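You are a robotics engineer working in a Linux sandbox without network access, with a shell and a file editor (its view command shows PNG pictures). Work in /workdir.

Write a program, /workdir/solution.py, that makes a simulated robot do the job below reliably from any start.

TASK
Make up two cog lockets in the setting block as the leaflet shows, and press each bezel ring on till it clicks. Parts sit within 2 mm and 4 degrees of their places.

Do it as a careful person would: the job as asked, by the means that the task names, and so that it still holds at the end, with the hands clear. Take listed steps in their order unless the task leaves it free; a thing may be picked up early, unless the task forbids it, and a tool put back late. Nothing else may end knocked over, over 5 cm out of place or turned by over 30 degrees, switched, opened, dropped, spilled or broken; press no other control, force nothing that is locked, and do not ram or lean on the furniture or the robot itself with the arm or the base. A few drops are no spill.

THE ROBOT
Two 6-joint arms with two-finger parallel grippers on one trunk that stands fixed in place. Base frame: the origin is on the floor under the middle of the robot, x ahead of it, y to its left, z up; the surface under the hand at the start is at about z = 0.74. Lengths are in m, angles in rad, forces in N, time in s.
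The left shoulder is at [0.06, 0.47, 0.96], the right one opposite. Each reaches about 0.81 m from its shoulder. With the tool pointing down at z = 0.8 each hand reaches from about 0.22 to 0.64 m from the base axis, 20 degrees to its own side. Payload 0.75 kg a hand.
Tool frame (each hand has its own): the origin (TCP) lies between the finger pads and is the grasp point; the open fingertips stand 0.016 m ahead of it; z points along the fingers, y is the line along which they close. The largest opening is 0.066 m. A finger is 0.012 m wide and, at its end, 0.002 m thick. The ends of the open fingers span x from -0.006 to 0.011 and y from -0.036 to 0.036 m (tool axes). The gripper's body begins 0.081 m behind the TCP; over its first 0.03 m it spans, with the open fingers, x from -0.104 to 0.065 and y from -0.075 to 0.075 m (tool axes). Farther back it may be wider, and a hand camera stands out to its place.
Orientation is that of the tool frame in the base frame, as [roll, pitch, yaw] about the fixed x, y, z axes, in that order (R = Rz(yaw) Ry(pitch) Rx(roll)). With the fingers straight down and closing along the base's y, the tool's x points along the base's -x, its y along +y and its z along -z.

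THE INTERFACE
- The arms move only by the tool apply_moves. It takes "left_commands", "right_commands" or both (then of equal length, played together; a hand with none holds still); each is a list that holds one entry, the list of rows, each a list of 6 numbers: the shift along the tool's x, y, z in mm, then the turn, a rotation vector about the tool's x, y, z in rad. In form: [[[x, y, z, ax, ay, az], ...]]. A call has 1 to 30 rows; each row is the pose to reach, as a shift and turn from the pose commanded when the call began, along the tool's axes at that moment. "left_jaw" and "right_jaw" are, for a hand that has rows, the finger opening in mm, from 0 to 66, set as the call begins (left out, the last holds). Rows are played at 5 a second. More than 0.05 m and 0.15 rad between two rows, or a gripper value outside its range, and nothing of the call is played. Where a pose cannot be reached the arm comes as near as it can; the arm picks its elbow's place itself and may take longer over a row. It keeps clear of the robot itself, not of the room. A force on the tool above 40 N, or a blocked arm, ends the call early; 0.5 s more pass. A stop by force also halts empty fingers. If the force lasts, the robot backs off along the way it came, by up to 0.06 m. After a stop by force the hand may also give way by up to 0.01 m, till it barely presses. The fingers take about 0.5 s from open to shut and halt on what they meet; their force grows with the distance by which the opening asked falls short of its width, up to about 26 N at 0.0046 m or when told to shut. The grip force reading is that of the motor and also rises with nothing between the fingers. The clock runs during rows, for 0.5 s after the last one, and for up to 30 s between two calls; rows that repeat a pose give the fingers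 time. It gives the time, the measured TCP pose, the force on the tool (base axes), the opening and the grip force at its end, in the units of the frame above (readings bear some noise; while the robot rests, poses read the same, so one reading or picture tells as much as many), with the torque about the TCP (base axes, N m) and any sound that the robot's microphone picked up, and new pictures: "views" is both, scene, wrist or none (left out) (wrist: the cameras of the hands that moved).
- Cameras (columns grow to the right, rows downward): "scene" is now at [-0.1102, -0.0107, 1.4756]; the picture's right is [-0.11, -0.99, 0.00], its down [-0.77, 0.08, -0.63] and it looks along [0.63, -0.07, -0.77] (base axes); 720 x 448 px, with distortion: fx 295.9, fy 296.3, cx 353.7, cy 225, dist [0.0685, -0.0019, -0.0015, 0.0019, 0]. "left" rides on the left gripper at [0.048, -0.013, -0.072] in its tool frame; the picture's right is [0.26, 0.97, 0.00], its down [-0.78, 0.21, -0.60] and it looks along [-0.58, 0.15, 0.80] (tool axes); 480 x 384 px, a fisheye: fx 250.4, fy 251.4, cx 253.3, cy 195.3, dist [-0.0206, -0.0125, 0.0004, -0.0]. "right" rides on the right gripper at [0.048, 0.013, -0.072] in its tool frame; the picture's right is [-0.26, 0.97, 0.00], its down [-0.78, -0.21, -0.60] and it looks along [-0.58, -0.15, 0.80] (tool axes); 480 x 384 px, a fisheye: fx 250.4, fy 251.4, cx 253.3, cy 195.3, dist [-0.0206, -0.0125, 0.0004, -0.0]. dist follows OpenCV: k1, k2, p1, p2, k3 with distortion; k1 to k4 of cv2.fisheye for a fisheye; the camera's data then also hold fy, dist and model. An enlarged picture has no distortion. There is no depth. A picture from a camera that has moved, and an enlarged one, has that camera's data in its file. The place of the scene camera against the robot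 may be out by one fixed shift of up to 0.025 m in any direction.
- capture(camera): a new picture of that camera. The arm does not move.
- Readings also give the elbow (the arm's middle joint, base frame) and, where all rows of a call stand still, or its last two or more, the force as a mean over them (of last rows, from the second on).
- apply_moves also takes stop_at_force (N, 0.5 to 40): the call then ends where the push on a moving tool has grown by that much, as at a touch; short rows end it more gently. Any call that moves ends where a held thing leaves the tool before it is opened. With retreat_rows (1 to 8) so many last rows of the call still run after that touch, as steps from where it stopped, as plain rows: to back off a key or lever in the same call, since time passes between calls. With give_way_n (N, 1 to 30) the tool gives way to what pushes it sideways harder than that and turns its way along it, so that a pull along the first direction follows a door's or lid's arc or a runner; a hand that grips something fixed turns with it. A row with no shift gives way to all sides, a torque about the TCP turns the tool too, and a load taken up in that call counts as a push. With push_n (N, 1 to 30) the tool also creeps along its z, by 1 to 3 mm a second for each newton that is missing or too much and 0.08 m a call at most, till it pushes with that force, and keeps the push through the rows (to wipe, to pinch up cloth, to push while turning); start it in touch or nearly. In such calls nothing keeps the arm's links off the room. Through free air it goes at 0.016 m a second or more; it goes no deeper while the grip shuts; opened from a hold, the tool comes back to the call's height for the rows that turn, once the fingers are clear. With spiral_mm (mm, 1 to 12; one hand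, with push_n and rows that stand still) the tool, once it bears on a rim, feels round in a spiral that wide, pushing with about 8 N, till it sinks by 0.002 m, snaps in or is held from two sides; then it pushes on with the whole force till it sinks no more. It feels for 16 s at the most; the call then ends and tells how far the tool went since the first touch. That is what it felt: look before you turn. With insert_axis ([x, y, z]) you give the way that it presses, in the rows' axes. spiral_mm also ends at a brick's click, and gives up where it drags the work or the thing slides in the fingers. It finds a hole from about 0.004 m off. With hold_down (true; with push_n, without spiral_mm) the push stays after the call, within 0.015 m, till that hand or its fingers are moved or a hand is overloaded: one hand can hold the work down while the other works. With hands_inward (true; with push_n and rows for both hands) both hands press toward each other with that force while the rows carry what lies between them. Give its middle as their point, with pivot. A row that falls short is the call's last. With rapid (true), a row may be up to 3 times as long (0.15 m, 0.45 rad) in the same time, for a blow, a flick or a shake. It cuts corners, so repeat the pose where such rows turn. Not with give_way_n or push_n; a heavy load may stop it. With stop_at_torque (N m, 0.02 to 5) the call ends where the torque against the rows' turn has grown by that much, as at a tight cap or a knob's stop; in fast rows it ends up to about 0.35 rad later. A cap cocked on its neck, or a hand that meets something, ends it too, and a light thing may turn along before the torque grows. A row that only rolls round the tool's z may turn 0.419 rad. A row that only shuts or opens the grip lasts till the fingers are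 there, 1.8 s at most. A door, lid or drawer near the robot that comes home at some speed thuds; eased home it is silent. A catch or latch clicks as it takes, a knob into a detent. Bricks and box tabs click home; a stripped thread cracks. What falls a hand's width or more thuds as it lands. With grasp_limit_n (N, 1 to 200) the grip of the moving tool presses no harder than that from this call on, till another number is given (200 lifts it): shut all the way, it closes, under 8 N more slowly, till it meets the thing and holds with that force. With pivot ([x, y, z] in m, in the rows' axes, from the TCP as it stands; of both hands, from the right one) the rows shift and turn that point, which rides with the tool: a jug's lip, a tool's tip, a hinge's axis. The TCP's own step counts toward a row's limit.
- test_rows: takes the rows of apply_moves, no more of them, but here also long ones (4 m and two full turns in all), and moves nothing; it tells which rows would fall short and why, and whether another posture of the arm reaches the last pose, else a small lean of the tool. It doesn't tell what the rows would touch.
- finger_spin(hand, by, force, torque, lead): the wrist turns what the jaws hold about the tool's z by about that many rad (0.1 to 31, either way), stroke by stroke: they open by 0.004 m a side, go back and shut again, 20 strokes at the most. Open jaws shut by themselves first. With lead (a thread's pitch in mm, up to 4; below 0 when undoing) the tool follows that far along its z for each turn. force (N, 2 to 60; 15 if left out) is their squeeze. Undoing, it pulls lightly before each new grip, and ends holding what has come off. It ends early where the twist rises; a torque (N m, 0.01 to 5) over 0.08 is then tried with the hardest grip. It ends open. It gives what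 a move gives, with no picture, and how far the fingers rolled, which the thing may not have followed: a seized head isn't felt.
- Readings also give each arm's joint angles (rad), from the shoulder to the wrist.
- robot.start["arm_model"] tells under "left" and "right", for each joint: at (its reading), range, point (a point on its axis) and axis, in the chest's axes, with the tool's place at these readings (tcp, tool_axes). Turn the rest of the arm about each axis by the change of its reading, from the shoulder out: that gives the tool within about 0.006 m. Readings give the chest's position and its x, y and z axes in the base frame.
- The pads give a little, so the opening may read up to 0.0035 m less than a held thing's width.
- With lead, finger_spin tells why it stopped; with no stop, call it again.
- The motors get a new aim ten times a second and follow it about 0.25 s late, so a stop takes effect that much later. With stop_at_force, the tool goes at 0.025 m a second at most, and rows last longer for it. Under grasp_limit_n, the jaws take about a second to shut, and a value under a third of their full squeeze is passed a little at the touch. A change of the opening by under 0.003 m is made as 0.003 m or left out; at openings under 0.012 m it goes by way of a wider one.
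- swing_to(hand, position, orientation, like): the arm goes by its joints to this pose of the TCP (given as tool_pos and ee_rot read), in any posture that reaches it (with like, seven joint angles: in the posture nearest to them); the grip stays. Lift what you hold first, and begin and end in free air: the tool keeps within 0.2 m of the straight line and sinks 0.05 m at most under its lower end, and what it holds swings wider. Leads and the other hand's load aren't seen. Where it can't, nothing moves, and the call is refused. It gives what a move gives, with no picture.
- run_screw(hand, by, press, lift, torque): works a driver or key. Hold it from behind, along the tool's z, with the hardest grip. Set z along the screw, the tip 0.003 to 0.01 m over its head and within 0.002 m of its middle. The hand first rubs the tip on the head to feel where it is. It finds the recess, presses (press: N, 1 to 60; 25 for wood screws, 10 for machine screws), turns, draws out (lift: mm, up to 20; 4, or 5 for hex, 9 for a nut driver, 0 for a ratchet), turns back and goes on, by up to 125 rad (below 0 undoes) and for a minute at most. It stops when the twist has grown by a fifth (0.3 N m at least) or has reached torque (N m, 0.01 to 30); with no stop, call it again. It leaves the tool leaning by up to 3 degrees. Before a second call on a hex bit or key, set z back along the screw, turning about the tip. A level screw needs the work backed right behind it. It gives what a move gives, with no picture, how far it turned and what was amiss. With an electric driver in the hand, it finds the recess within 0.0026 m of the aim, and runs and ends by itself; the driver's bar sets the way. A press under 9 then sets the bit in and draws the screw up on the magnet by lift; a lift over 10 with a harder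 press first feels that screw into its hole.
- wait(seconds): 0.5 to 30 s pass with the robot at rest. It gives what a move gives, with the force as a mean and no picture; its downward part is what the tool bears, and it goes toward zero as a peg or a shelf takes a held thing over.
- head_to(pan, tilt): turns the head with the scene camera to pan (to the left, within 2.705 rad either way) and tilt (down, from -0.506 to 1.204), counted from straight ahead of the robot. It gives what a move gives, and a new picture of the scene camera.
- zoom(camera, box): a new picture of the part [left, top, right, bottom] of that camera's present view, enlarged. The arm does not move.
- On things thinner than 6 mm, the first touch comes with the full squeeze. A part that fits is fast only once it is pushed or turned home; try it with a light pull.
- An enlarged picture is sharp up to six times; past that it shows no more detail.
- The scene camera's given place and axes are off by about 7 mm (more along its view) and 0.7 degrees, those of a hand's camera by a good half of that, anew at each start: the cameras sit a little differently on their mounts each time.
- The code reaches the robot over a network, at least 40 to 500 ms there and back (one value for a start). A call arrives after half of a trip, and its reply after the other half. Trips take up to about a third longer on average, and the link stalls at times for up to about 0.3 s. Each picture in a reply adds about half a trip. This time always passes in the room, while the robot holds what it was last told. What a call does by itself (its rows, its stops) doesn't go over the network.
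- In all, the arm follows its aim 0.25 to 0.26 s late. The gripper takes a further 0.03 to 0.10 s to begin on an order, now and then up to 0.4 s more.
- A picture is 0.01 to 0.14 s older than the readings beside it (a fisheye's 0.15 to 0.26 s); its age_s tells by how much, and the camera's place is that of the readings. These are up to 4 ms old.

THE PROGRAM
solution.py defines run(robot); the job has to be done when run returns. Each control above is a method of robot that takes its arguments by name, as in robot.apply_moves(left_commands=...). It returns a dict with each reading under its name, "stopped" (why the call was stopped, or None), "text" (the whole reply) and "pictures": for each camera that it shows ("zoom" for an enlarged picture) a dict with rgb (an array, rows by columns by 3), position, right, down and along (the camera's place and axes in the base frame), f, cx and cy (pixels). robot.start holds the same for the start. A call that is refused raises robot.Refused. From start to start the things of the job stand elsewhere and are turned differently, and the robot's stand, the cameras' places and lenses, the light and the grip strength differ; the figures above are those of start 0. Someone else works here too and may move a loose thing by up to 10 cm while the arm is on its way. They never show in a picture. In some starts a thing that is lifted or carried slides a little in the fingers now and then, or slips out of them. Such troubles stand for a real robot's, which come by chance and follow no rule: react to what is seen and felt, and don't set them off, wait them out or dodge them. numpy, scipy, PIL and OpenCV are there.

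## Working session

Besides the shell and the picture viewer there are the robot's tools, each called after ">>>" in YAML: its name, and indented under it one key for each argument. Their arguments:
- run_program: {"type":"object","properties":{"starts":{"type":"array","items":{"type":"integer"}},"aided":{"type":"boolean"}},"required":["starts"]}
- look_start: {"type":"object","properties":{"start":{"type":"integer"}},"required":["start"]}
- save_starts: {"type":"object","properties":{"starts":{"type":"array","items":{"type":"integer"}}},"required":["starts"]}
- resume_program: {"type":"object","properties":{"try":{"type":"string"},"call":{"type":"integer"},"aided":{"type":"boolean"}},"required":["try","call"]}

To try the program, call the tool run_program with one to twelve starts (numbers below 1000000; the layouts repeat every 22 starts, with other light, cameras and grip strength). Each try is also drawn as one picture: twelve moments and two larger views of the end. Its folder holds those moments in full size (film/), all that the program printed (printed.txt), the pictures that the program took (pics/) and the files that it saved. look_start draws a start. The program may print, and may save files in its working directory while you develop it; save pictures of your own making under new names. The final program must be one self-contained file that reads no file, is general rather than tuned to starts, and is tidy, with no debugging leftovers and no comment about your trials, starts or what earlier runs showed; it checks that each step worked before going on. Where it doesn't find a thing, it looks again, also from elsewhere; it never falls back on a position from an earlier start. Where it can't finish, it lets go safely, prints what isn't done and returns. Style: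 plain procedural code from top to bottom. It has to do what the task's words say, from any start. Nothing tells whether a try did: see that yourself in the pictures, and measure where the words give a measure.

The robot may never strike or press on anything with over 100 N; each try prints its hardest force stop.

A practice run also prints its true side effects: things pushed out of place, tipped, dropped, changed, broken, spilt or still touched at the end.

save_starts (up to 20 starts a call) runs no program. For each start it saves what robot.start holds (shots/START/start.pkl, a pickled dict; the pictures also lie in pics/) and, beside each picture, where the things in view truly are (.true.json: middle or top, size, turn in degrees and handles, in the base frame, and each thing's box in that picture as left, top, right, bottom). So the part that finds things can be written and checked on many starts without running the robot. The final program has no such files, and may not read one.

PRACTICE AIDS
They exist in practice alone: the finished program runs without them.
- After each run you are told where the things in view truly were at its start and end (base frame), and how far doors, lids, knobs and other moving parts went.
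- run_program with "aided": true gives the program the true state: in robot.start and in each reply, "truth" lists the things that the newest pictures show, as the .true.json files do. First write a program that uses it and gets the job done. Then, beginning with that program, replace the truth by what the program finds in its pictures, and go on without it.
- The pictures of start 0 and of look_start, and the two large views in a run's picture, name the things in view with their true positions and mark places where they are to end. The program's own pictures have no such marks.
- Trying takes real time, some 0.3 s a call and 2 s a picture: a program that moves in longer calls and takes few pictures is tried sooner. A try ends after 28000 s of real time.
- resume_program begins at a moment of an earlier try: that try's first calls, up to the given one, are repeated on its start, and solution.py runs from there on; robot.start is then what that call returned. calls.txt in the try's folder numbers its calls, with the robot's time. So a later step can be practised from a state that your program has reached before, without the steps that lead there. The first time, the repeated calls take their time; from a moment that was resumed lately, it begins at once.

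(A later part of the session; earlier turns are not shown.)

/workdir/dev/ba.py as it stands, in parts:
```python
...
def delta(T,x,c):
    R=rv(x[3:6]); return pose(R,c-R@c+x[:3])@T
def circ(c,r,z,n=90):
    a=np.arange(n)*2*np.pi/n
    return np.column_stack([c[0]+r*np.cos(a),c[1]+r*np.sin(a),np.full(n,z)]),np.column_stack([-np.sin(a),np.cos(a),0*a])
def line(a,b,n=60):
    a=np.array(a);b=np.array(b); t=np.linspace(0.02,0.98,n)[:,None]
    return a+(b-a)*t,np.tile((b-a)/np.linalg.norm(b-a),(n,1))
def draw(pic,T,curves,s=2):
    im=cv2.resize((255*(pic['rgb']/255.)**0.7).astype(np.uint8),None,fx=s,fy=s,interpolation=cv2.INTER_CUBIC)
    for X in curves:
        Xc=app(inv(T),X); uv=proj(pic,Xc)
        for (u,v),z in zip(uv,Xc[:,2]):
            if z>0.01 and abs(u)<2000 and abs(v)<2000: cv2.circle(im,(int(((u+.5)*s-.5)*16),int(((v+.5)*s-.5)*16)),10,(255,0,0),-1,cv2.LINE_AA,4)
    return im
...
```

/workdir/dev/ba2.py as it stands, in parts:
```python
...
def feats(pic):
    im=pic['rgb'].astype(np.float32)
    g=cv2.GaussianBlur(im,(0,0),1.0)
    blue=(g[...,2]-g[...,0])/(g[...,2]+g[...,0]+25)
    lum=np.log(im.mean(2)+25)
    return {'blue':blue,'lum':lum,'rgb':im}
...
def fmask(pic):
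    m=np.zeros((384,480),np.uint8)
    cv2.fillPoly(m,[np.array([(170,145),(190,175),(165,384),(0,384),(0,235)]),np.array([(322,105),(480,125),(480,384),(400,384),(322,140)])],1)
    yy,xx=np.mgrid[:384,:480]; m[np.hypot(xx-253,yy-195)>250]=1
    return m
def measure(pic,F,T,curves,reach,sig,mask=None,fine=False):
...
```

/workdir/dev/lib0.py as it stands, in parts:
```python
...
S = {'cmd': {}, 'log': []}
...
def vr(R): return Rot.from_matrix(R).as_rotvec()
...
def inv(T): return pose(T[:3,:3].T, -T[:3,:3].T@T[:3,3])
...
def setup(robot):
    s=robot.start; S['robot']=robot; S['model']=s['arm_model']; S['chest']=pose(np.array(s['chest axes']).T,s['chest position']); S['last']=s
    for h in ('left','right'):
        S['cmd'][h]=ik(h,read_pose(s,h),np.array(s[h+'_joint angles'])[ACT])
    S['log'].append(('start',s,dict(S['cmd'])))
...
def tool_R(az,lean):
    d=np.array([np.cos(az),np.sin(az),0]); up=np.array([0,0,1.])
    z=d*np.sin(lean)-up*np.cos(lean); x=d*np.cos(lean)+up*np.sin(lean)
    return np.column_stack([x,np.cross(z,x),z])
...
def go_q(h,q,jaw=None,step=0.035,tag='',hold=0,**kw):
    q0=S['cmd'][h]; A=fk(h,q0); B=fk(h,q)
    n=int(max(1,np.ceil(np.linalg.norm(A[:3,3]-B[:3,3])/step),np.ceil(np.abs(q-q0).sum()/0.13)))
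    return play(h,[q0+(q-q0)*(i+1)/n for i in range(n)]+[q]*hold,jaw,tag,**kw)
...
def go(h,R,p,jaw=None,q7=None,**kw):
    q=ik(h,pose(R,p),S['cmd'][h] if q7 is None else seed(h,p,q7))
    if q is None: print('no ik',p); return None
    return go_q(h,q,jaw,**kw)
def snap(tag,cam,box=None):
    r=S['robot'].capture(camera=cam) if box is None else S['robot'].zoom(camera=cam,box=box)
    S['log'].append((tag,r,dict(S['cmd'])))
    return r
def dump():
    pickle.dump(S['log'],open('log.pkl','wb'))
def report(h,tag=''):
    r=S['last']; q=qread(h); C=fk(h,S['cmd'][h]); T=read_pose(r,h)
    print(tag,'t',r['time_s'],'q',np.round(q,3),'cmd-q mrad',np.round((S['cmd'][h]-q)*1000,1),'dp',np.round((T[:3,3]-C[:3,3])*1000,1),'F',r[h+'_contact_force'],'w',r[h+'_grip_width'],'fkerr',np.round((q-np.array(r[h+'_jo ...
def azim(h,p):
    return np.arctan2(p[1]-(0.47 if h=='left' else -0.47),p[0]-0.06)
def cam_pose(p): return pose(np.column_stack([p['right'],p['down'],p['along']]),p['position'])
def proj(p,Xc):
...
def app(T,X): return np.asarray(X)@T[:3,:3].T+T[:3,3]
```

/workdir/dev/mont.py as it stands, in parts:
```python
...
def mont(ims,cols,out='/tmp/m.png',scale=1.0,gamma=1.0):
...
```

View /tmp/m.png

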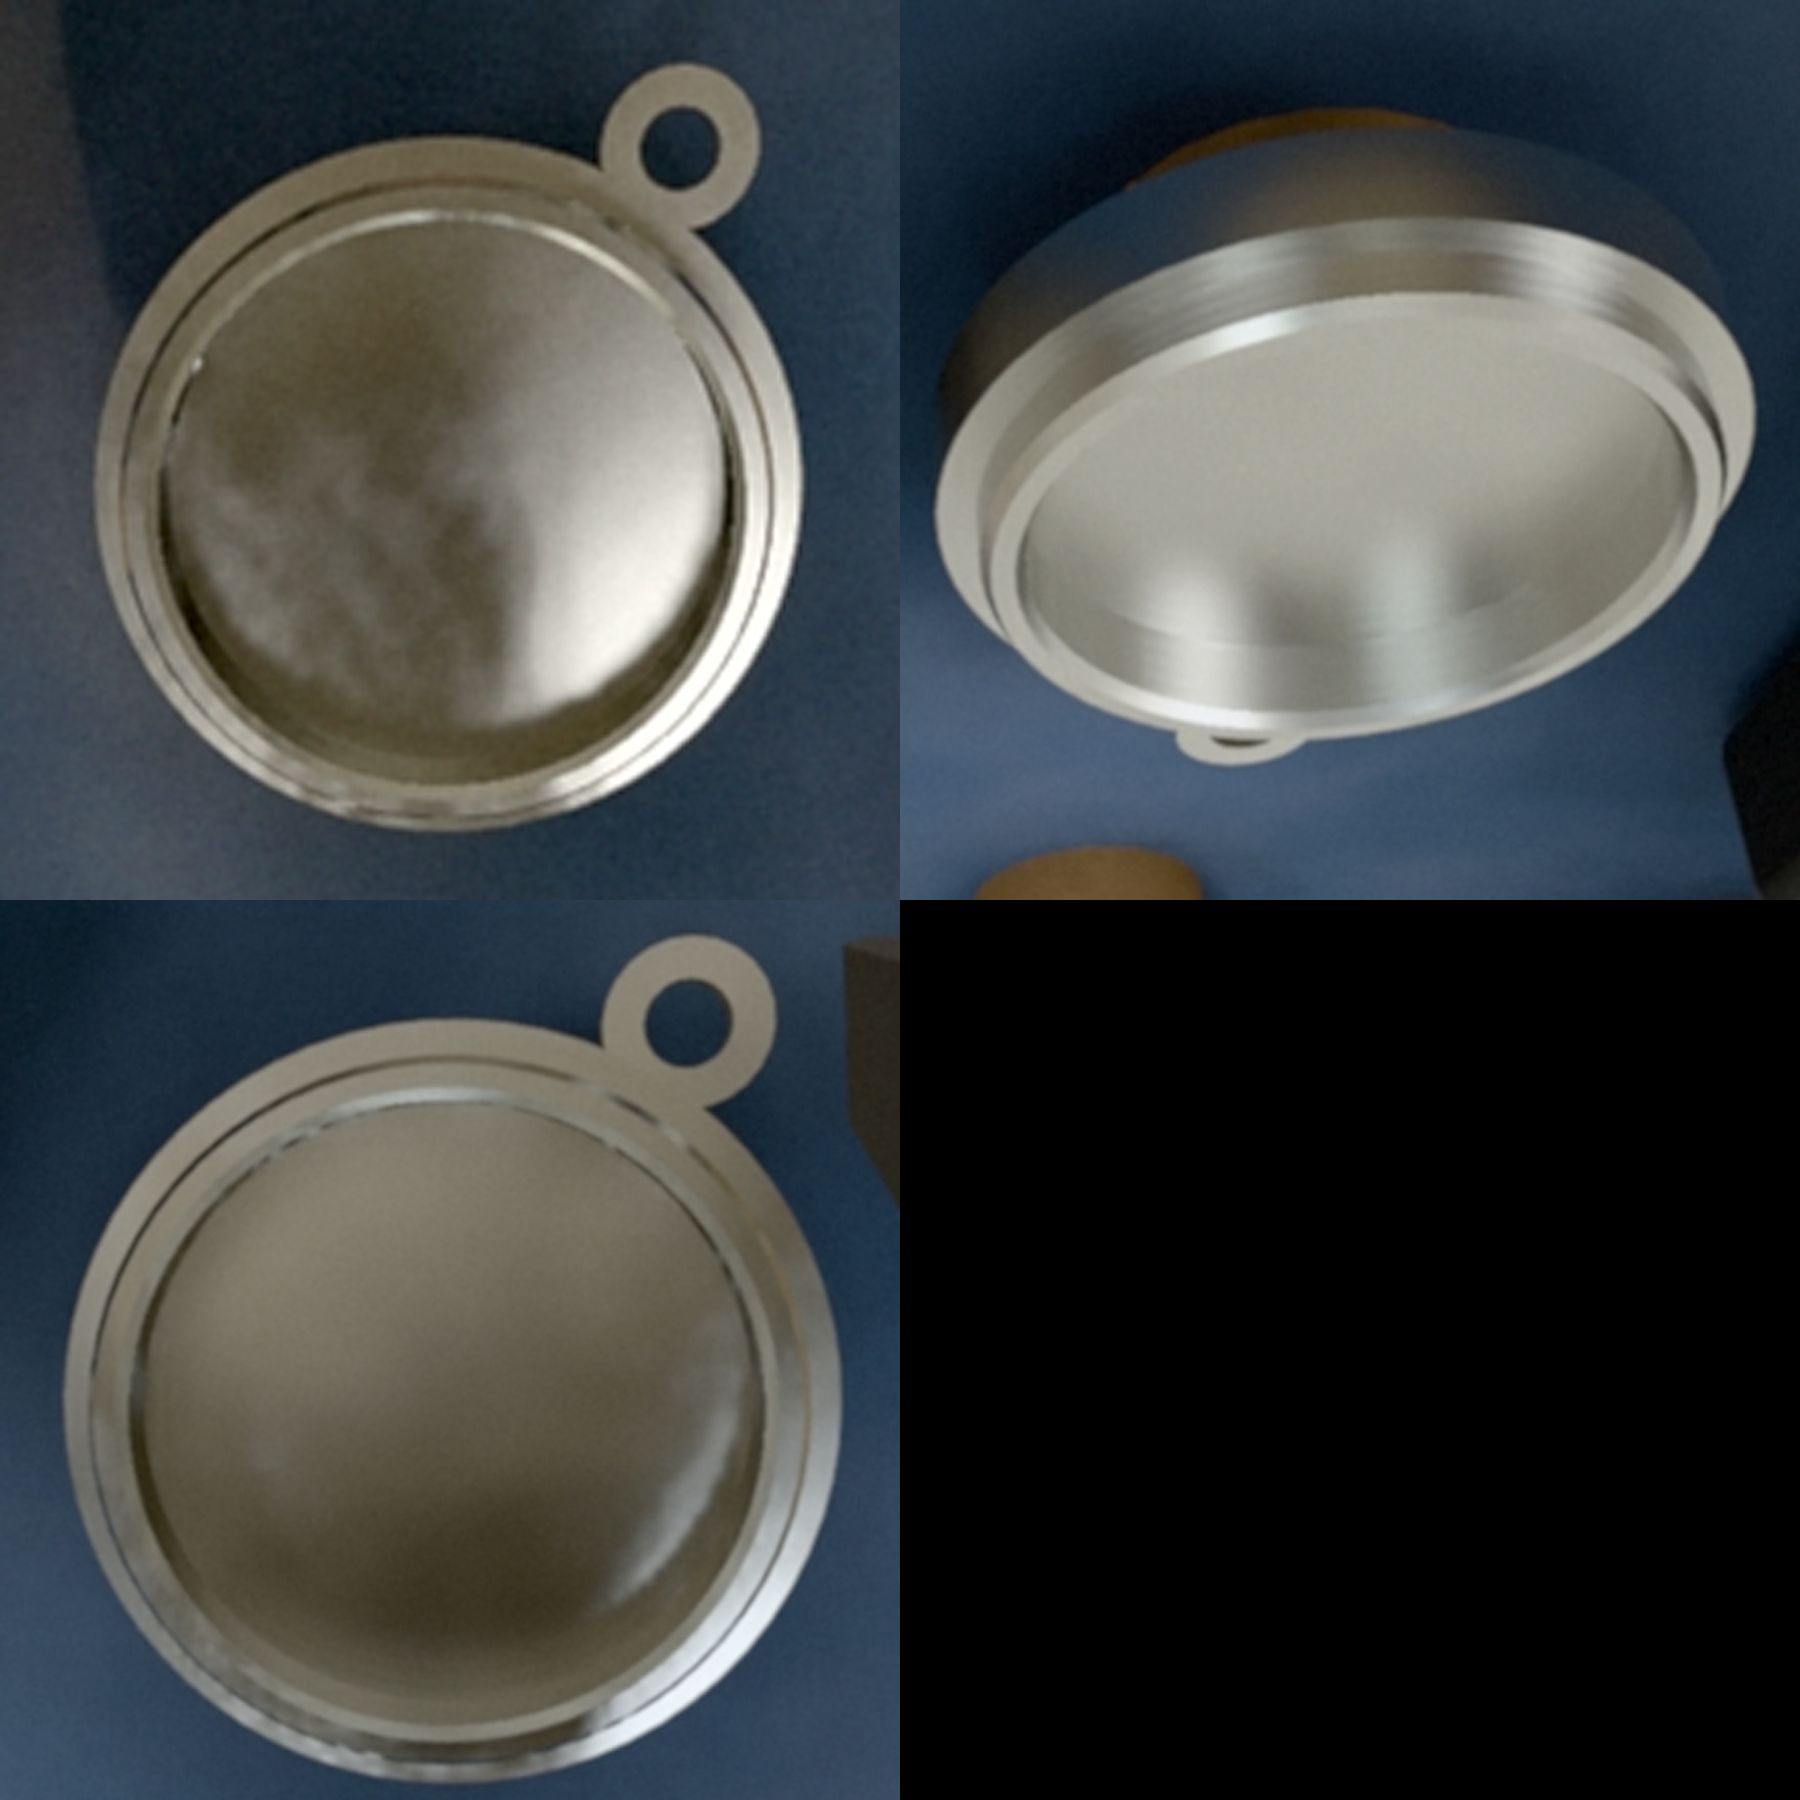

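```bash
cd /workdir/dev; cat > prof.py <<'EOF'
from ba2 import *
F=pickle.load(open('/tmp/fits.pkl','rb'))
def get(run,i):
    for f in F:
        if f[0][2]==run and f[1]==i: return f
def fit_pts(pic,T0,c,r,z,pts):
    pts=np.array(pts,float)
    rays=np.column_stack([(pts[:,0]-pic['cx'])/pic['f'],(pts[:,1]-pic['cy'])/pic['f'],np.ones(len(pts))])
    cc=np.array([c[0],c[1],z])
    def f(x):
        T=delta(T0,x,cc); d=rays@T[:3,:3].T; P=T[:3,3]+d*((z-T[2,3])/d[:,2])[:,None]
        return np.r_[(np.hypot(P[:,0]-c[0],P[:,1]-c[1])-r)*1000,x[3:]*[.1,.1,10]]
    s=least_squares(f,np.zeros(6),x_scale=[.001]*3+[.01]*3); print('res',s.fun)
    return delta(T0,s.x,cc)
def refine(pic,T0,c,rings,reach=3,tilt=0.1):
    Fe=feats(pic); cc=np.array([c[0],c[1],rings[0][1]]); x=np.zeros(6)
    C=[('c',circ(c,r,z,200),'rgb',1) for r,z in rings]
    for rc in (reach,reach,2,2):
        M=measure(pic,Fe,delta(T0,x,cc),C,rc,0.8,None,True)
        X=np.vstack([m[4] for m in M]); U=np.vstack([m[2] for m in M]); N=np.vstack([m[3] for m in M])
        f=lambda x: np.r_[((proj(pic,app(inv(delta(T0,x,cc)),X))-U)*N).sum(1),x[3:]*[tilt,tilt,100]]
        x=least_squares(f,x,loss='cauchy',f_scale=0.3,x_scale=[.001]*3+[.01]*3).x
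    print('med',np.median(np.abs(f(x))),x)
    return delta(T0,x,cc)
def hough(pic,T,c,rs,zs):
    im=cv2.GaussianBlur(pic['rgb'].astype(np.float32),(0,0),0.7)
    gx=cv2.Sobel(im,cv2.CV_32F,1,0); gy=cv2.Sobel(im,cv2.CV_32F,0,1); Ti=inv(T)
    H=np.zeros((len(zs),len(rs)))
    for i,z in enumerate(zs):
        for j,r in enumerate(rs):
            X,t=circ(c,r,z,120); uv=proj(pic,app(Ti,X)); d=proj(pic,app(Ti,X+t*1e-4))-uv; d/=np.linalg.norm(d,axis=1)[:,None]
            u=uv[None,:,0].astype(np.float32); v=uv[None,:,1].astype(np.float32)
            g=cv2.remap(gx,u,v,1)[0]*-d[:,1:2]+cv2.remap(gy,u,v,1)[0]*d[:,0:1]
            H[i,j]=np.sqrt(np.linalg.norm(g,axis=1)).mean()
    return H
def peaks(H,rs,zs,n=10):
    from scipy.ndimage import maximum_filter
    m=(H==maximum_filter(H,5)); ii=np.argwhere(m); ii=ii[np.argsort(-H[m])][:n]
    for i,j in ii: print('   r %.2f z %.2f  s %.2f'%(rs[j]*1000,zs[i]*1000,H[i,j]))
def himg(H): return cv2.resize(cv2.applyColorMap((255*(H-H.min())/(H.max()-H.min())).astype(np.uint8)[::-1],cv2.COLORMAP_VIRIDIS)[...,::-1],None,fx=4,fy=4,interpolation=cv2.INTER_NEAREST)
if __name__=='__main__':
    run,i,p,T,z=get('5',4); c=B+[-.015,-.145]
    s=320/900
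    pts=[((u-900)*s+90,v*s+110) for u,v in [(936,510),(1000,392),(1150,290),(1400,218),(1600,245),(1720,330),(1755,410),(970,602)]]
    T=fit_pts(z,cam_pose(z),c,.0255,.7665,pts)
    T=refine(z,T,c,[(.0255,.7665)])
    print(T)
    rs=np.arange(.018,.027,.0001); zs=np.arange(.757,.773,.0001)
    H=hough(z,T,c,rs,zs); peaks(H,rs,zs,14)
    ims=[draw(z,T,[circ(c,.0255,.7665)[0]],2),himg(H)]
    run,i,p,T,z=get('5',32)
    T=refine(z,T,c,[(.0255,.7665)],6,100)
    for zz in (.7665,.770):
        H=hough(z,T,c,rs,[zz]); print(zz,[(round(rs[j]*1000,1),round(H[0,j],1)) for j in range(1,len(rs)-1) if H[0,j]>H[0,j-1] and H[0,j]>H[0,j+1]])
    mont(ims,2)
EOF
python3 prof.py
```

```text
res [ 0.332 -0.072 -0.334  0.349  0.018 -0.297  0.163 -0.179  0.001  0.005  0.   ]
med 0.11810520831506524 [ 0.001  0.    -0.    -0.02   0.003  0.   ]
[[-0.27   0.453  0.85   0.369]
 [ 0.952 -0.009  0.307 -0.284]
 [ 0.146  0.892 -0.428  0.839]
 [ 0.     0.     0.     1.   ]]
   r 25.50 z 766.50  s 15.66
   r 22.50 z 770.50  s 15.31
   r 23.40 z 769.80  s 15.19
   r 21.50 z 771.20  s 10.60
   r 22.00 z 768.30  s 10.46
   r 21.10 z 770.40  s 10.45
   r 20.80 z 769.10  s 9.40
   r 26.70 z 767.90  s 9.34
   r 24.70 z 768.30  s 9.23
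   r 24.20 z 768.70  s 9.06
   r 25.20 z 768.80  s 8.99
   r 23.40 z 767.20  s 8.11
   r 18.40 z 772.80  s 7.82
   r 18.80 z 772.60  s 7.81
med 0.048977872900409725 [-0.001  0.001 -0.002  0.011 -0.025 -0.   ]
0.7665 [(np.float64(20.0), np.float64(6.3)), (np.float64(20.9), np.float64(9.6)), (np.float64(22.8), np.float64(8.3)), (np.float64(23.5), np.float64(9.7)), (np.float64(24.0), np.float64(9.0)), (np.float64(25.5), np.float64(18.3)), (np.float64(26.6), np.float64(2.6))]
0.77 [(np.float64(18.6), np.float64(4.6)), (np.float64(20.3), np.float64(12.8)), (np.float64(21.2), np.float64(9.8)), (np.float64(22.6), np.float64(11.0)), (np.float64(23.1), np.float64(13.6)), (np.float64(24.6), np.float64(11.3)), (np.float64(26.5), np.float64(2.5))]
```

View /tmp/m.png

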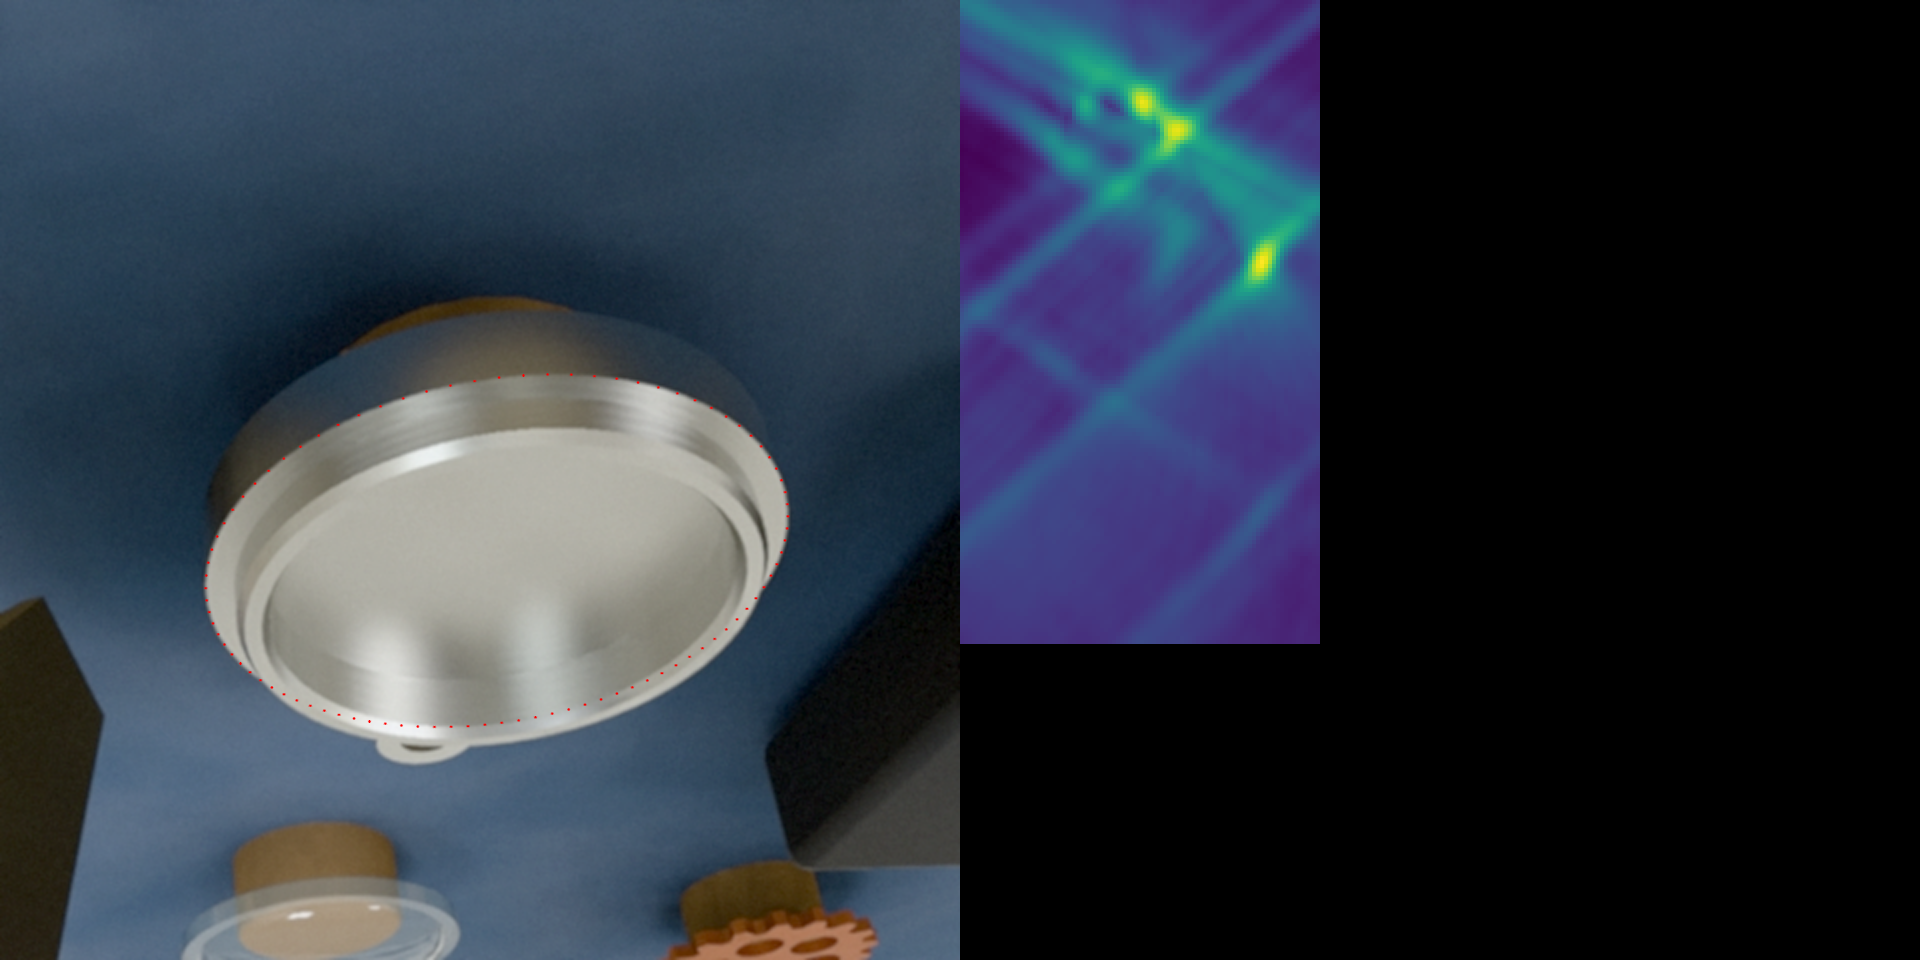

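```bash
cd /workdir/dev; cat > prof2.py <<'EOF'
from prof import *
ims=[]
s=2160/1820
def P(pts,col,row): return [(u*s-720*col,v*s-480*row) for u,v in pts]
def do(i,c,r,z0,pts,rs,zs,name):
    print(name)
    run,i,p,T,z=get('5',i)
    T=fit_pts(z,cam_pose(z),c,r,z0,pts)
    T=refine(z,T,c,[(r,z0)])
    H=hough(z,T,c,rs,zs); peaks(H,rs,zs,8)
    ims.append(draw(z,T,[circ(c,r,z0)[0]],2)[200:900,100:]); ims.append(himg(H))
    return T
do(12,B+[.08,-.228],.0185,.7665,P([(1341,250),(1380,203),(1440,189),(1495,202),(1516,232),(1490,270),(1420,293),(1365,285)],2,0),np.arange(.017,.027,.0001),np.arange(.747,.769,.0001),'bezel')
do(24,B+[0,-.044],.026,.774,P([(1319,655),(1350,605),(1410,570),(1480,558),(1540,574),(1567,615),(1545,665),(1460,706),(1380,712)],2,1),np.arange(.023,.033,.0001),np.arange(.767,.777,.0001),'pocket')
do(16,B+[.08,-.145],.02,.7635,P([(131,640),(160,603),(240,572),(290,580),(315,615),(290,655),(210,686),(150,675)],0,1),np.arange(.009,.022,.0001),np.arange(.747,.769,.0001),'lens')
mont(ims,2)
EOF
python3 prof2.py
```

```text
bezel
res [-0.218  0.147  0.032 -0.213  0.183 -0.041 -0.105  0.204 -0.001  0.005 -0.   ]
med 0.032694436905031696 [ 0.    -0.    -0.     0.004  0.004  0.   ]
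   r 18.50 z 766.50  s 21.16
   r 24.60 z 766.60  s 15.76
   r 25.90 z 765.50  s 15.64
   r 23.80 z 763.10  s 10.75
   r 17.30 z 765.30  s 9.97
   r 21.10 z 768.80  s 9.89
   r 22.50 z 761.90  s 8.20
   r 26.20 z 761.70  s 7.86
pocket
res [-0.058 -0.289  0.189  0.3   -0.227 -0.359  0.615 -0.587  0.368  0.001  0.003 -0.   ]
med 0.43055501992779904 [-0.001 -0.     0.001 -0.053 -0.01  -0.   ]
   r 26.00 z 774.00  s 16.04
   r 30.80 z 775.30  s 13.21
   r 29.60 z 773.90  s 12.57
   r 29.20 z 769.90  s 12.26
   r 27.90 z 776.00  s 11.99
   r 27.00 z 771.20  s 10.45
   r 30.50 z 771.50  s 10.42
   r 32.70 z 773.90  s 9.29
lens
res [ 0.28  -0.292  0.192 -0.07  -0.036  0.025  0.032 -0.142  0.003  0.006 -0.   ]
med 0.5324996189312754 [ 0.     0.    -0.     0.011 -0.014  0.   ]
   r 20.10 z 763.50  s 9.63
   r 17.90 z 764.50  s 9.04
   r 17.50 z 764.90  s 9.00
   r 16.70 z 765.30  s 8.96
   r 21.20 z 762.60  s 8.59
   r 17.80 z 762.90  s 8.47
   r 17.20 z 763.40  s 8.42
   r 17.30 z 763.80  s 8.36
```

View /tmp/m.png

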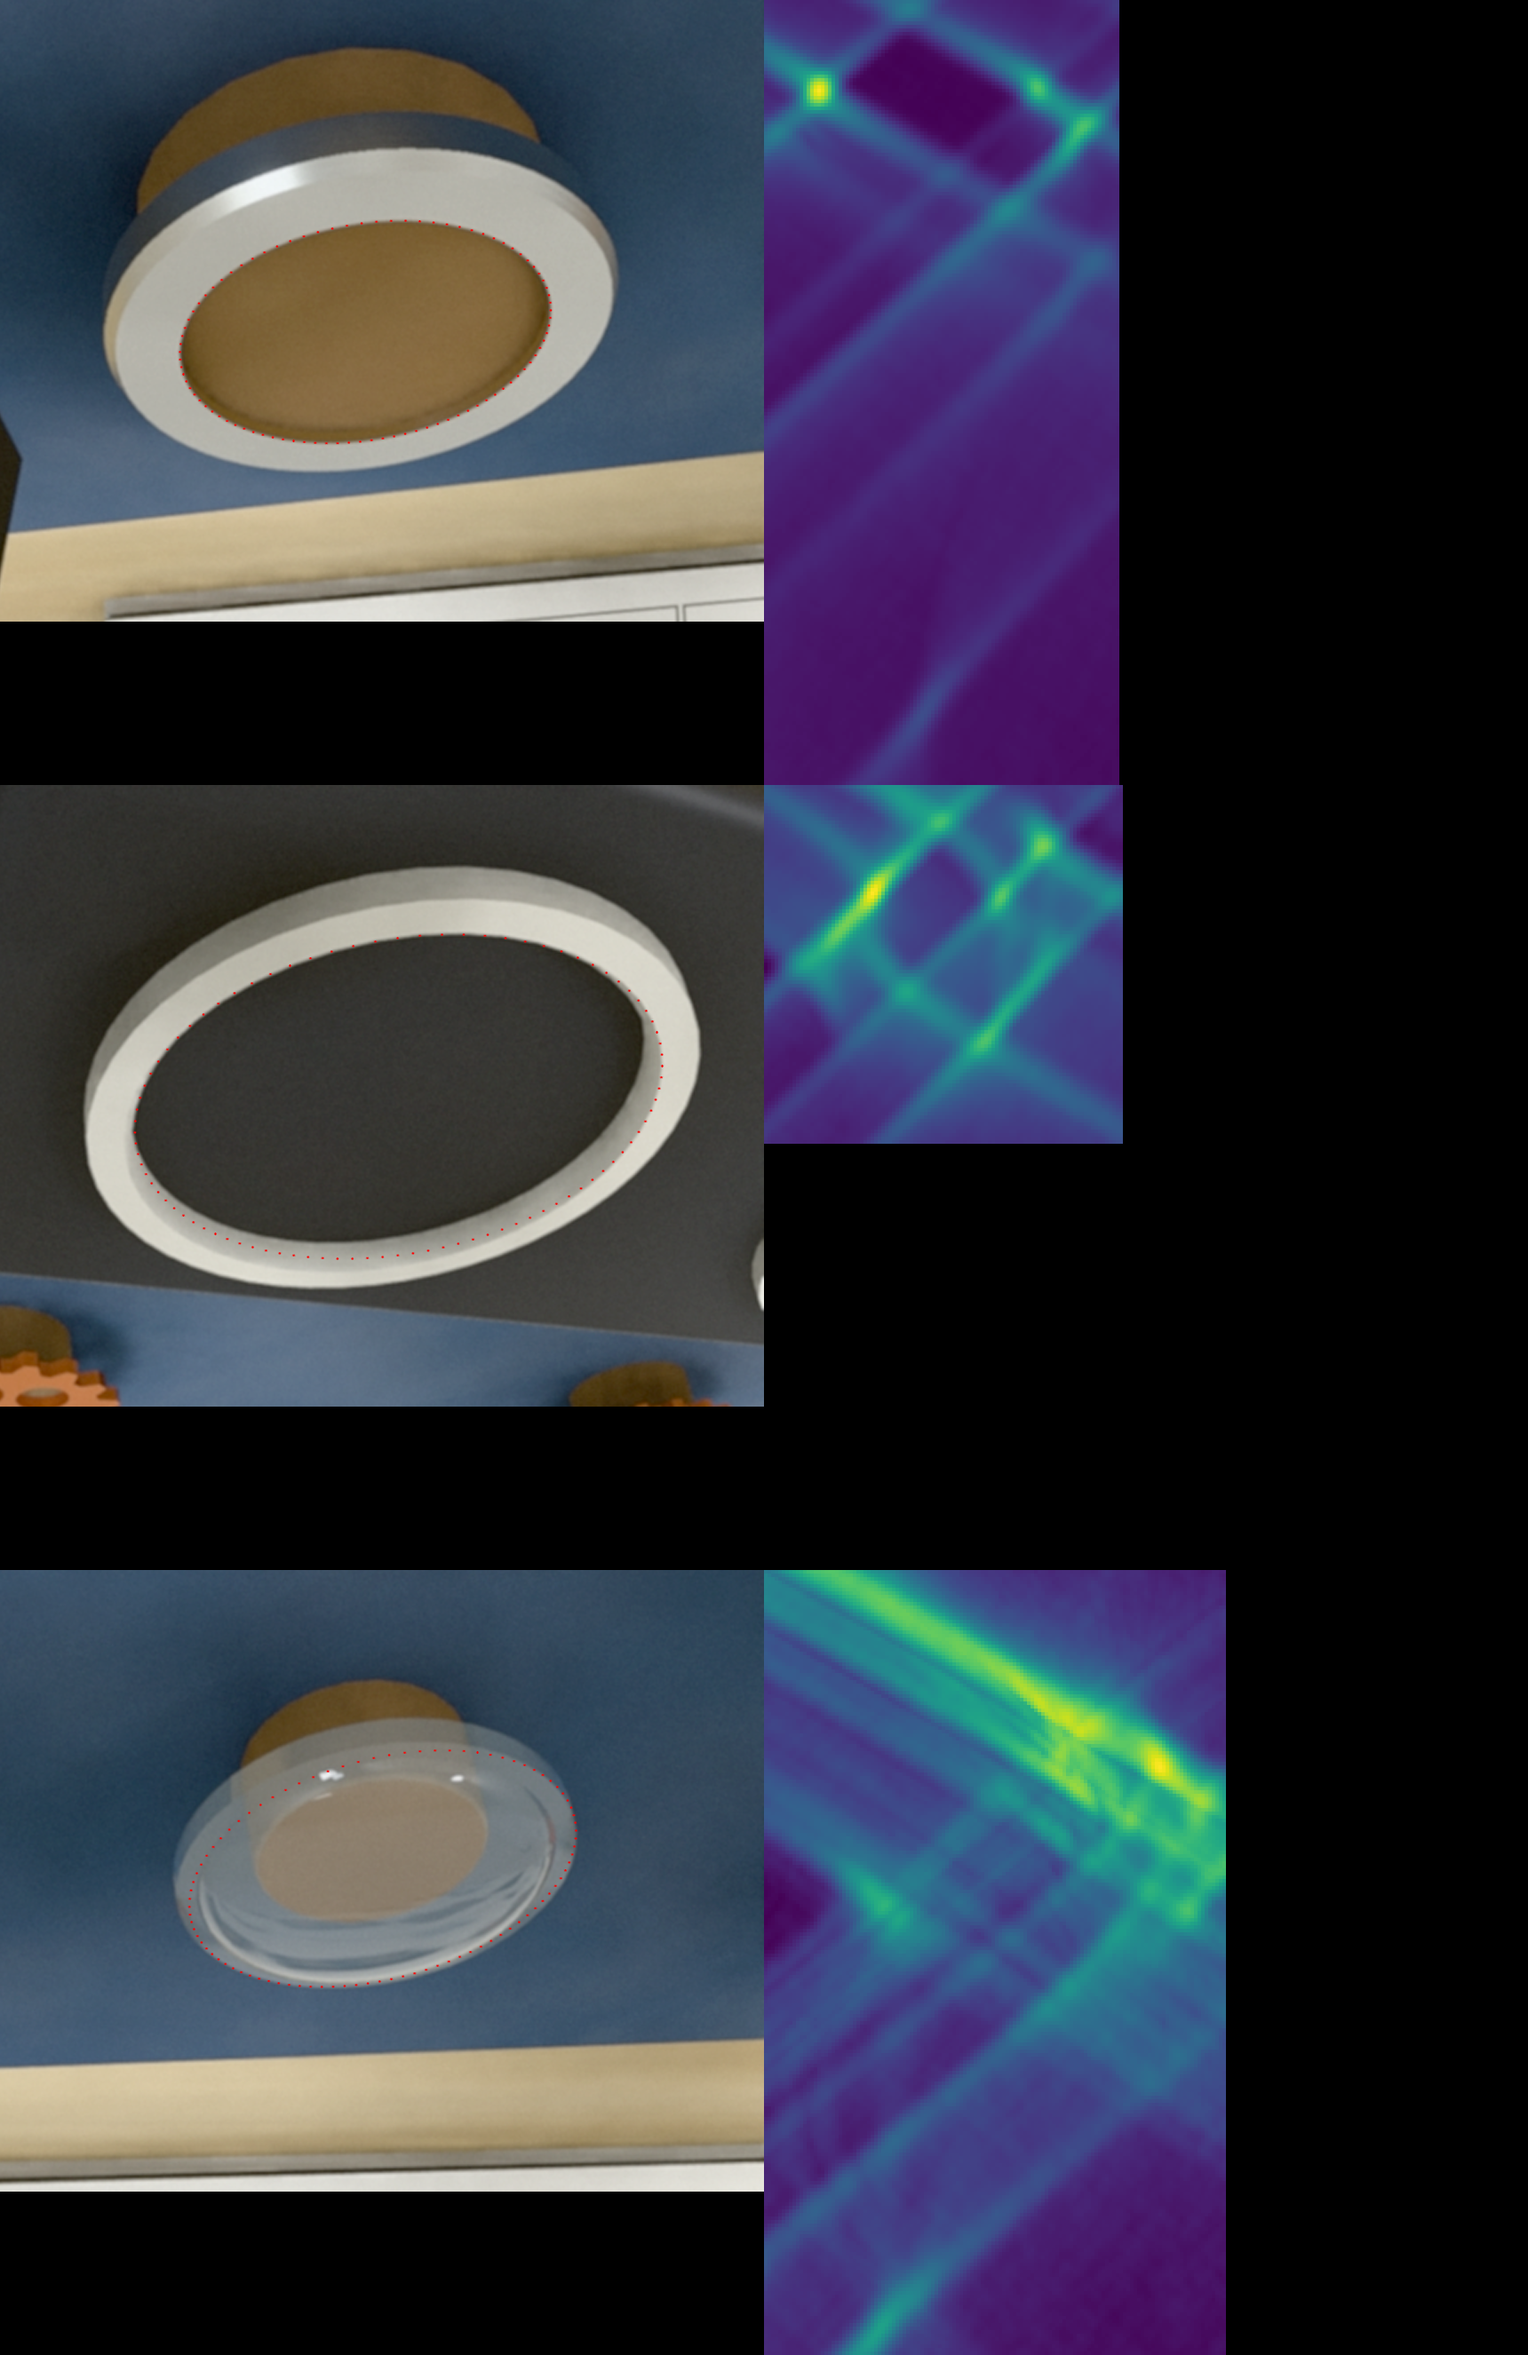

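```bash
cd /workdir/dev; cat > ba3.py <<'EOF'
from ba2 import *
def rim(c,r,zt,zb,cam,inner=False,n=90):
    X,t=circ(c,r,zt,n); out=np.column_stack([t[:,1],-t[:,0]])
    facing=((cam[:2]-X[:,:2])*out).sum(1)>0
    if inner: facing=~facing
    return X,t,facing
def model2(g,cam):
    C=[]
    def add(name,c,r,zt,zb,ch,sg,inner=False):
        X,t,f=rim(c,r,zt,zb,cam,inner)
        if zb is not None: X[f,2]=zb
        else: X=X[~f]; t=t[~f]
        C.append((name,(X,t),ch,sg))
    for s in(1,-1):
        add('ringo',B+[g['px'],s*g['py']],g['ro'],g['rz'],g['rb'],'lum',-1)
        add('ringi',B+[g['px'],s*g['py']],g['ri'],g['rz'],g['rb'],'lum',1,True)
        add('disc',B+[-.015,s*.225],g['dr'],g['dz'],g['dz']-.0008,'blue',1)
        add('case',B+[g['cx'],s*.145],g['cr'],g['cz'],g['cz'],'blue',1)
        add('bez',B+[.08,s*.228],g['br'],g['bz'],None,'blue',1)
        add('bezi',B+[.08,s*.228],g['bir'],g['biz'],g['biz'],'blue',1)
        add('lens',B+[.08,s*.145],g['lr'],g['lz'],.761,'blue',1)
        add('lped',B+[.08,s*.145],g['pr'],g['pz'],g['pz'],'blue',1)
    cs=[(g['x0'],-.1-g['hy'],g['z']),(g['x1'],-.1-g['hy'],g['z']),(g['x1'],-.1+g['hy'],g['z']),(g['x0'],-.1+g['hy'],g['z'])]
    C+=[('board%d'%i,line(cs[i],cs[(i+1)%4],80 if i%2==0 else 200),'blue',-1) for i in range(4)]
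    return C
G=dict(px=0,py=.044,ro=.030,ri=.026,rz=.774,rb=.7705,dr=.02,dz=.762,cx=-.015,cr=.0255,cz=.7665,br=.0255,bz=.7654,bir=.0182,biz=.7665,lr=.02,lz=.764,pr=.0115,pz=.761,x0=.407,x1=.627,hy=.28,z=.749)
if __name__=='__main__':
    F=[f for f in pickle.load(open('/tmp/fits.pkl','rb')) if not(f[0][2]=='5' and f[1] in(4,8,24))]
    keys=[k for k in G if k not in('z',)]
    Ts=[f[3] for f in F]; FE=[feats(f[2]) for f in F]; FZ=[feats(f[4]) if f[4] else None for f in F]
    for it,(reach,sc) in enumerate([(4,1),(3,.5),(2,.3),(2,.3)]):
        obs=[]
        for k,(run,i,p,_,z) in enumerate(F):
            T=Ts[k]; C=model2(G,T[:3,3]); C=[(j,)+c[1:] for j,c in enumerate(C)]
            obs.append((k,p,measure(p,FE[k],T,C,reach,0.8,fmask(p),True),1.0))
            if z: obs.append((k,z,measure(z,FZ[k],T,C,reach*1.5,0.8,None,True),1.0))
        def res(k,T,g):
            C=model2(g,Ts[k][:3,3]); out=[]
            for kk,p,M,w in obs:
                if kk!=k: continue
                X=np.vstack([C[m[0]][1][0][m[1]] for m in M]); U=np.vstack([m[2] for m in M]); N=np.vstack([m[3] for m in M])
                out.append(((proj(p,app(inv(T),X))-U)*N).sum(1)*w)
            return np.concatenate(out)
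        xs=[np.zeros(6) for _ in F]
        for gn in range(4):
            n=len(keys)+6*len(F); A=np.zeros((n,n)); b=np.zeros(n); allr=[]
            for k in range(len(F)):
                c=Ts[k][:3,3]+Ts[k][:3,2]*.1; T=delta(Ts[k],xs[k],c); r=res(k,T,G); J=[]
                for key in keys:
                    g=dict(G); g[key]+=1e-7; rr=res(k,T,g); J.append((rr-r)/1e-7 if len(rr)==len(r) else 0*r)
                for j in range(6):
                    x=xs[k].copy(); x[j]+=1e-7; J.append((res(k,delta(Ts[k],x,c),G)-r)/1e-7)
                J=np.array(J).T; J[np.abs(J)>1e5]=0; w=1/(1+(r/sc)**2); idx=np.r_[np.arange(len(keys)),len(keys)+6*k+np.arange(6)]
                A[np.ix_(idx,idx)]+=J.T@(J*w[:,None]); b[idx]+=J.T@(w*r); allr.append(np.median(np.abs(r)))
            A[np.arange(len(keys)),np.arange(len(keys))]+=1e5
            d=-np.linalg.solve(A,b)
            G2=dict(G)
            for j,key in enumerate(keys): G2[key]+=d[j]
            for k in range(len(F)): xs[k]+=d[len(keys)+6*k:][:6]
            try:
                for k in range(len(F)): assert len(res(k,Ts[k],G2))
                G=G2
            except Exception: break
        Ts=[delta(Ts[k],xs[k],Ts[k][:3,3]+Ts[k][:3,2]*.1) for k in range(len(F))]
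        print({k:round(float(v)*1000,2) for k,v in G.items()}, np.round(allr,2))
    pickle.dump((G,[(f[0],f[1],f[2],T,f[4]) for f,T in zip(F,Ts)]),open('/tmp/ba.pkl','wb'))
EOF
time python3 ba3.py
```

```text
{'px': 0.0, 'py': 44.0, 'ro': 30.0, 'ri': 26.0, 'rz': 774.0, 'rb': 770.5, 'dr': 20.0, 'dz': 762.0, 'cx': -15.0, 'cr': 25.5, 'cz': 766.5, 'br': 25.5, 'bz': 765.4, 'bir': 18.2, 'biz': 766.5, 'lr': 20.0, 'lz': 764.0, 'pr': 11.5, 'pz': 761.0, 'x0': 407.0, 'x1': 627.0, 'hy': 280.0, 'z': 749.0} [0.86 0.73 0.94 1.17 1.38 1.03 1.38 1.33 1.01 1.48 1.02 0.98 0.97 0.87 1.02 1.08 1.03 0.99]
{'px': -0.22, 'py': 44.77, 'ro': 30.46, 'ri': 26.06, 'rz': 774.05, 'rb': 770.56, 'dr': 19.97, 'dz': 762.0, 'cx': -15.09, 'cr': 25.66, 'cz': 766.29, 'br': 25.14, 'bz': 765.48, 'bir': 18.45, 'biz': 766.21, 'lr': 19.9, 'lz': 763.84, 'pr': 11.73, 'pz': 760.64, 'x0': 407.73, 'x1': 626.28, 'hy': 279.31, 'z': 749.0} [0.19 0.14 0.19 0.29 0.19 0.39 0.32 0.29 0.34 0.55 0.57 0.37 0.32 0.31 0.32 0.38 0.33 0.39]
{'px': -0.22, 'py': 45.02, 'ro': 30.6, 'ri': 26.14, 'rz': 774.31, 'rb': 770.7, 'dr': 19.98, 'dz': 762.06, 'cx': -15.15, 'cr': 25.69, 'cz': 766.27, 'br': 24.88, 'bz': 765.98, 'bir': 18.47, 'biz': 766.29, 'lr': 19.88, 'lz': 764.03, 'pr': 11.82, 'pz': 760.57, 'x0': 407.68, 'x1': 626.39, 'hy': 279.34, 'z': 749.0} [0.16 0.12 0.14 0.23 0.17 0.35 0.27 0.21 0.21 0.52 0.47 0.28 0.22 0.23 0.24 0.33 0.2  0.26]
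{'px': -0.24, 'py': 45.09, 'ro': 30.63, 'ri': 26.15, 'rz': 774.44, 'rb': 770.85, 'dr': 19.99, 'dz': 762.06, 'cx': -15.17, 'cr': 25.69, 'cz': 766.33, 'br': 24.68, 'bz': 766.33, 'bir': 18.46, 'biz': 766.35, 'lr': 19.88, 'lz': 764.1, 'pr': 11.85, 'pz': 760.56, 'x0': 407.66, 'x1': 626.41, 'hy': 279.31, 'z': 749.0} [0.15 0.12 0.14 0.26 0.14 0.33 0.27 0.22 0.19 0.43 0.46 0.27 0.19 0.21 0.23 0.31 0.19 0.2 ]
real	0m5.788s
user	0m5.766s
sys	0m0.196s
```

```bash
cd /workdir/dev; cat > /tmp/d.py <<'EOF'
import sys; sys.path.insert(0,'/workdir/dev')
from ba3 import *
G,F=pickle.load(open('/tmp/ba.pkl','rb'))
L=pickle.load(open('/workdir/runs/003_start0/log.pkl','rb'))
T0=[f for f in F if f[0][2]=='3' and f[1]==14][0][3]
ref=None
for i,(t,r,c) in enumerate(L):
    if i>=14 and 'right' in r.get('pictures',{}):
        p=r['pictures']['right']; C=[c for c in model2(G,T0[:3,3]) if c[0][:4] in('ring','boar','case')]
        m=fmask(p); m[125:,150:]=1 if r['right_grip_width']<0.06 else m[125:,150:]; m[:215,205:300]=0
        T,x,q=fit(p,T0,C,[(8,1,1),(4,1,.5),(3,1,.3)],m)
        tip=np.array([0,-.003,.1,1]); a=(T@tip)[:3]; b=(cam_pose(p)@tip)[:3]
        if ref is None: ref=(a,b,T,cam_pose(p))
        print(i,r['right_grip_width'],'seen',(a-ref[0])*1000,vr(T[:3,:3]@ref[2][:3,:3].T)*1000,'read',(b-ref[1])*1000,vr(cam_pose(p)[:3,:3]@ref[3][:3,:3].T)*1000,q)
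EOF
python3 /tmp/d.py
```

```text
14 0.0661 seen [0. 0. 0.] [-0.  0.  0.] read [0. 0. 0.] [-0.  0.  0.] 0.8387096774193549
17 0.0501 seen [-0.738 -0.228 -0.059] [ 4.211 -0.324  5.512] read [-0.81   0.219  0.265] [-0.31   2.029  4.452] 0.8486486486486486
18 0.04 seen [-1.329 -0.565 -0.001] [3.094 1.678 6.489] read [-1.444 -0.252  0.397] [-2.055  4.661  4.799] 0.8328767123287671
19 0.0199 seen [ 0.071 -0.632  0.654] [ 0.018 -3.973  6.921] read [-0.217 -0.15   0.642] [-2.549 -2.968  6.288] 0.8392370572207084
20 0.0 seen [-0.181 -0.574  1.23 ] [-2.415 -3.275  5.3  ] read [-0.417 -0.049  0.942] [-2.525 -2.972  6.394] 0.8089887640449438
21 0.0658 seen [-0.251 -0.391  1.198] [-2.432 -1.999  6.51 ] read [-0.538 -0.069  1.151] [-2.709 -2.718  6.537] 0.8398576512455516
```

```bash
cd /workdir/dev; cat > e4.py <<'EOF'
def run(robot):
    np.set_printoptions(suppress=True,precision=4,linewidth=200)
    setup(robot)
    try:
        for h,p in (('right',(0.33,-0.30,0.86)),('left',(0.36,0.22,0.86))):
            go(h,tool_R(azim(h,p)+(0.25 if h=='right' else -0.25),0.15),np.array(p)+[0,0,.08],q7=2.8)
            go(h,tool_R(azim(h,p)+(0.25 if h=='right' else -0.25),0.15),p)
            for w in (66,45,25):
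                go_q(h,S['cmd'][h],jaw=w,hold=3,views='wrist',tag='f'); report(h,'jaw')
                snap('fz',h,[130,80,370,270])
    finally:
        dump()
EOF
cat lib0.py e4.py > ../solution.py
```

```text
(no output)
```

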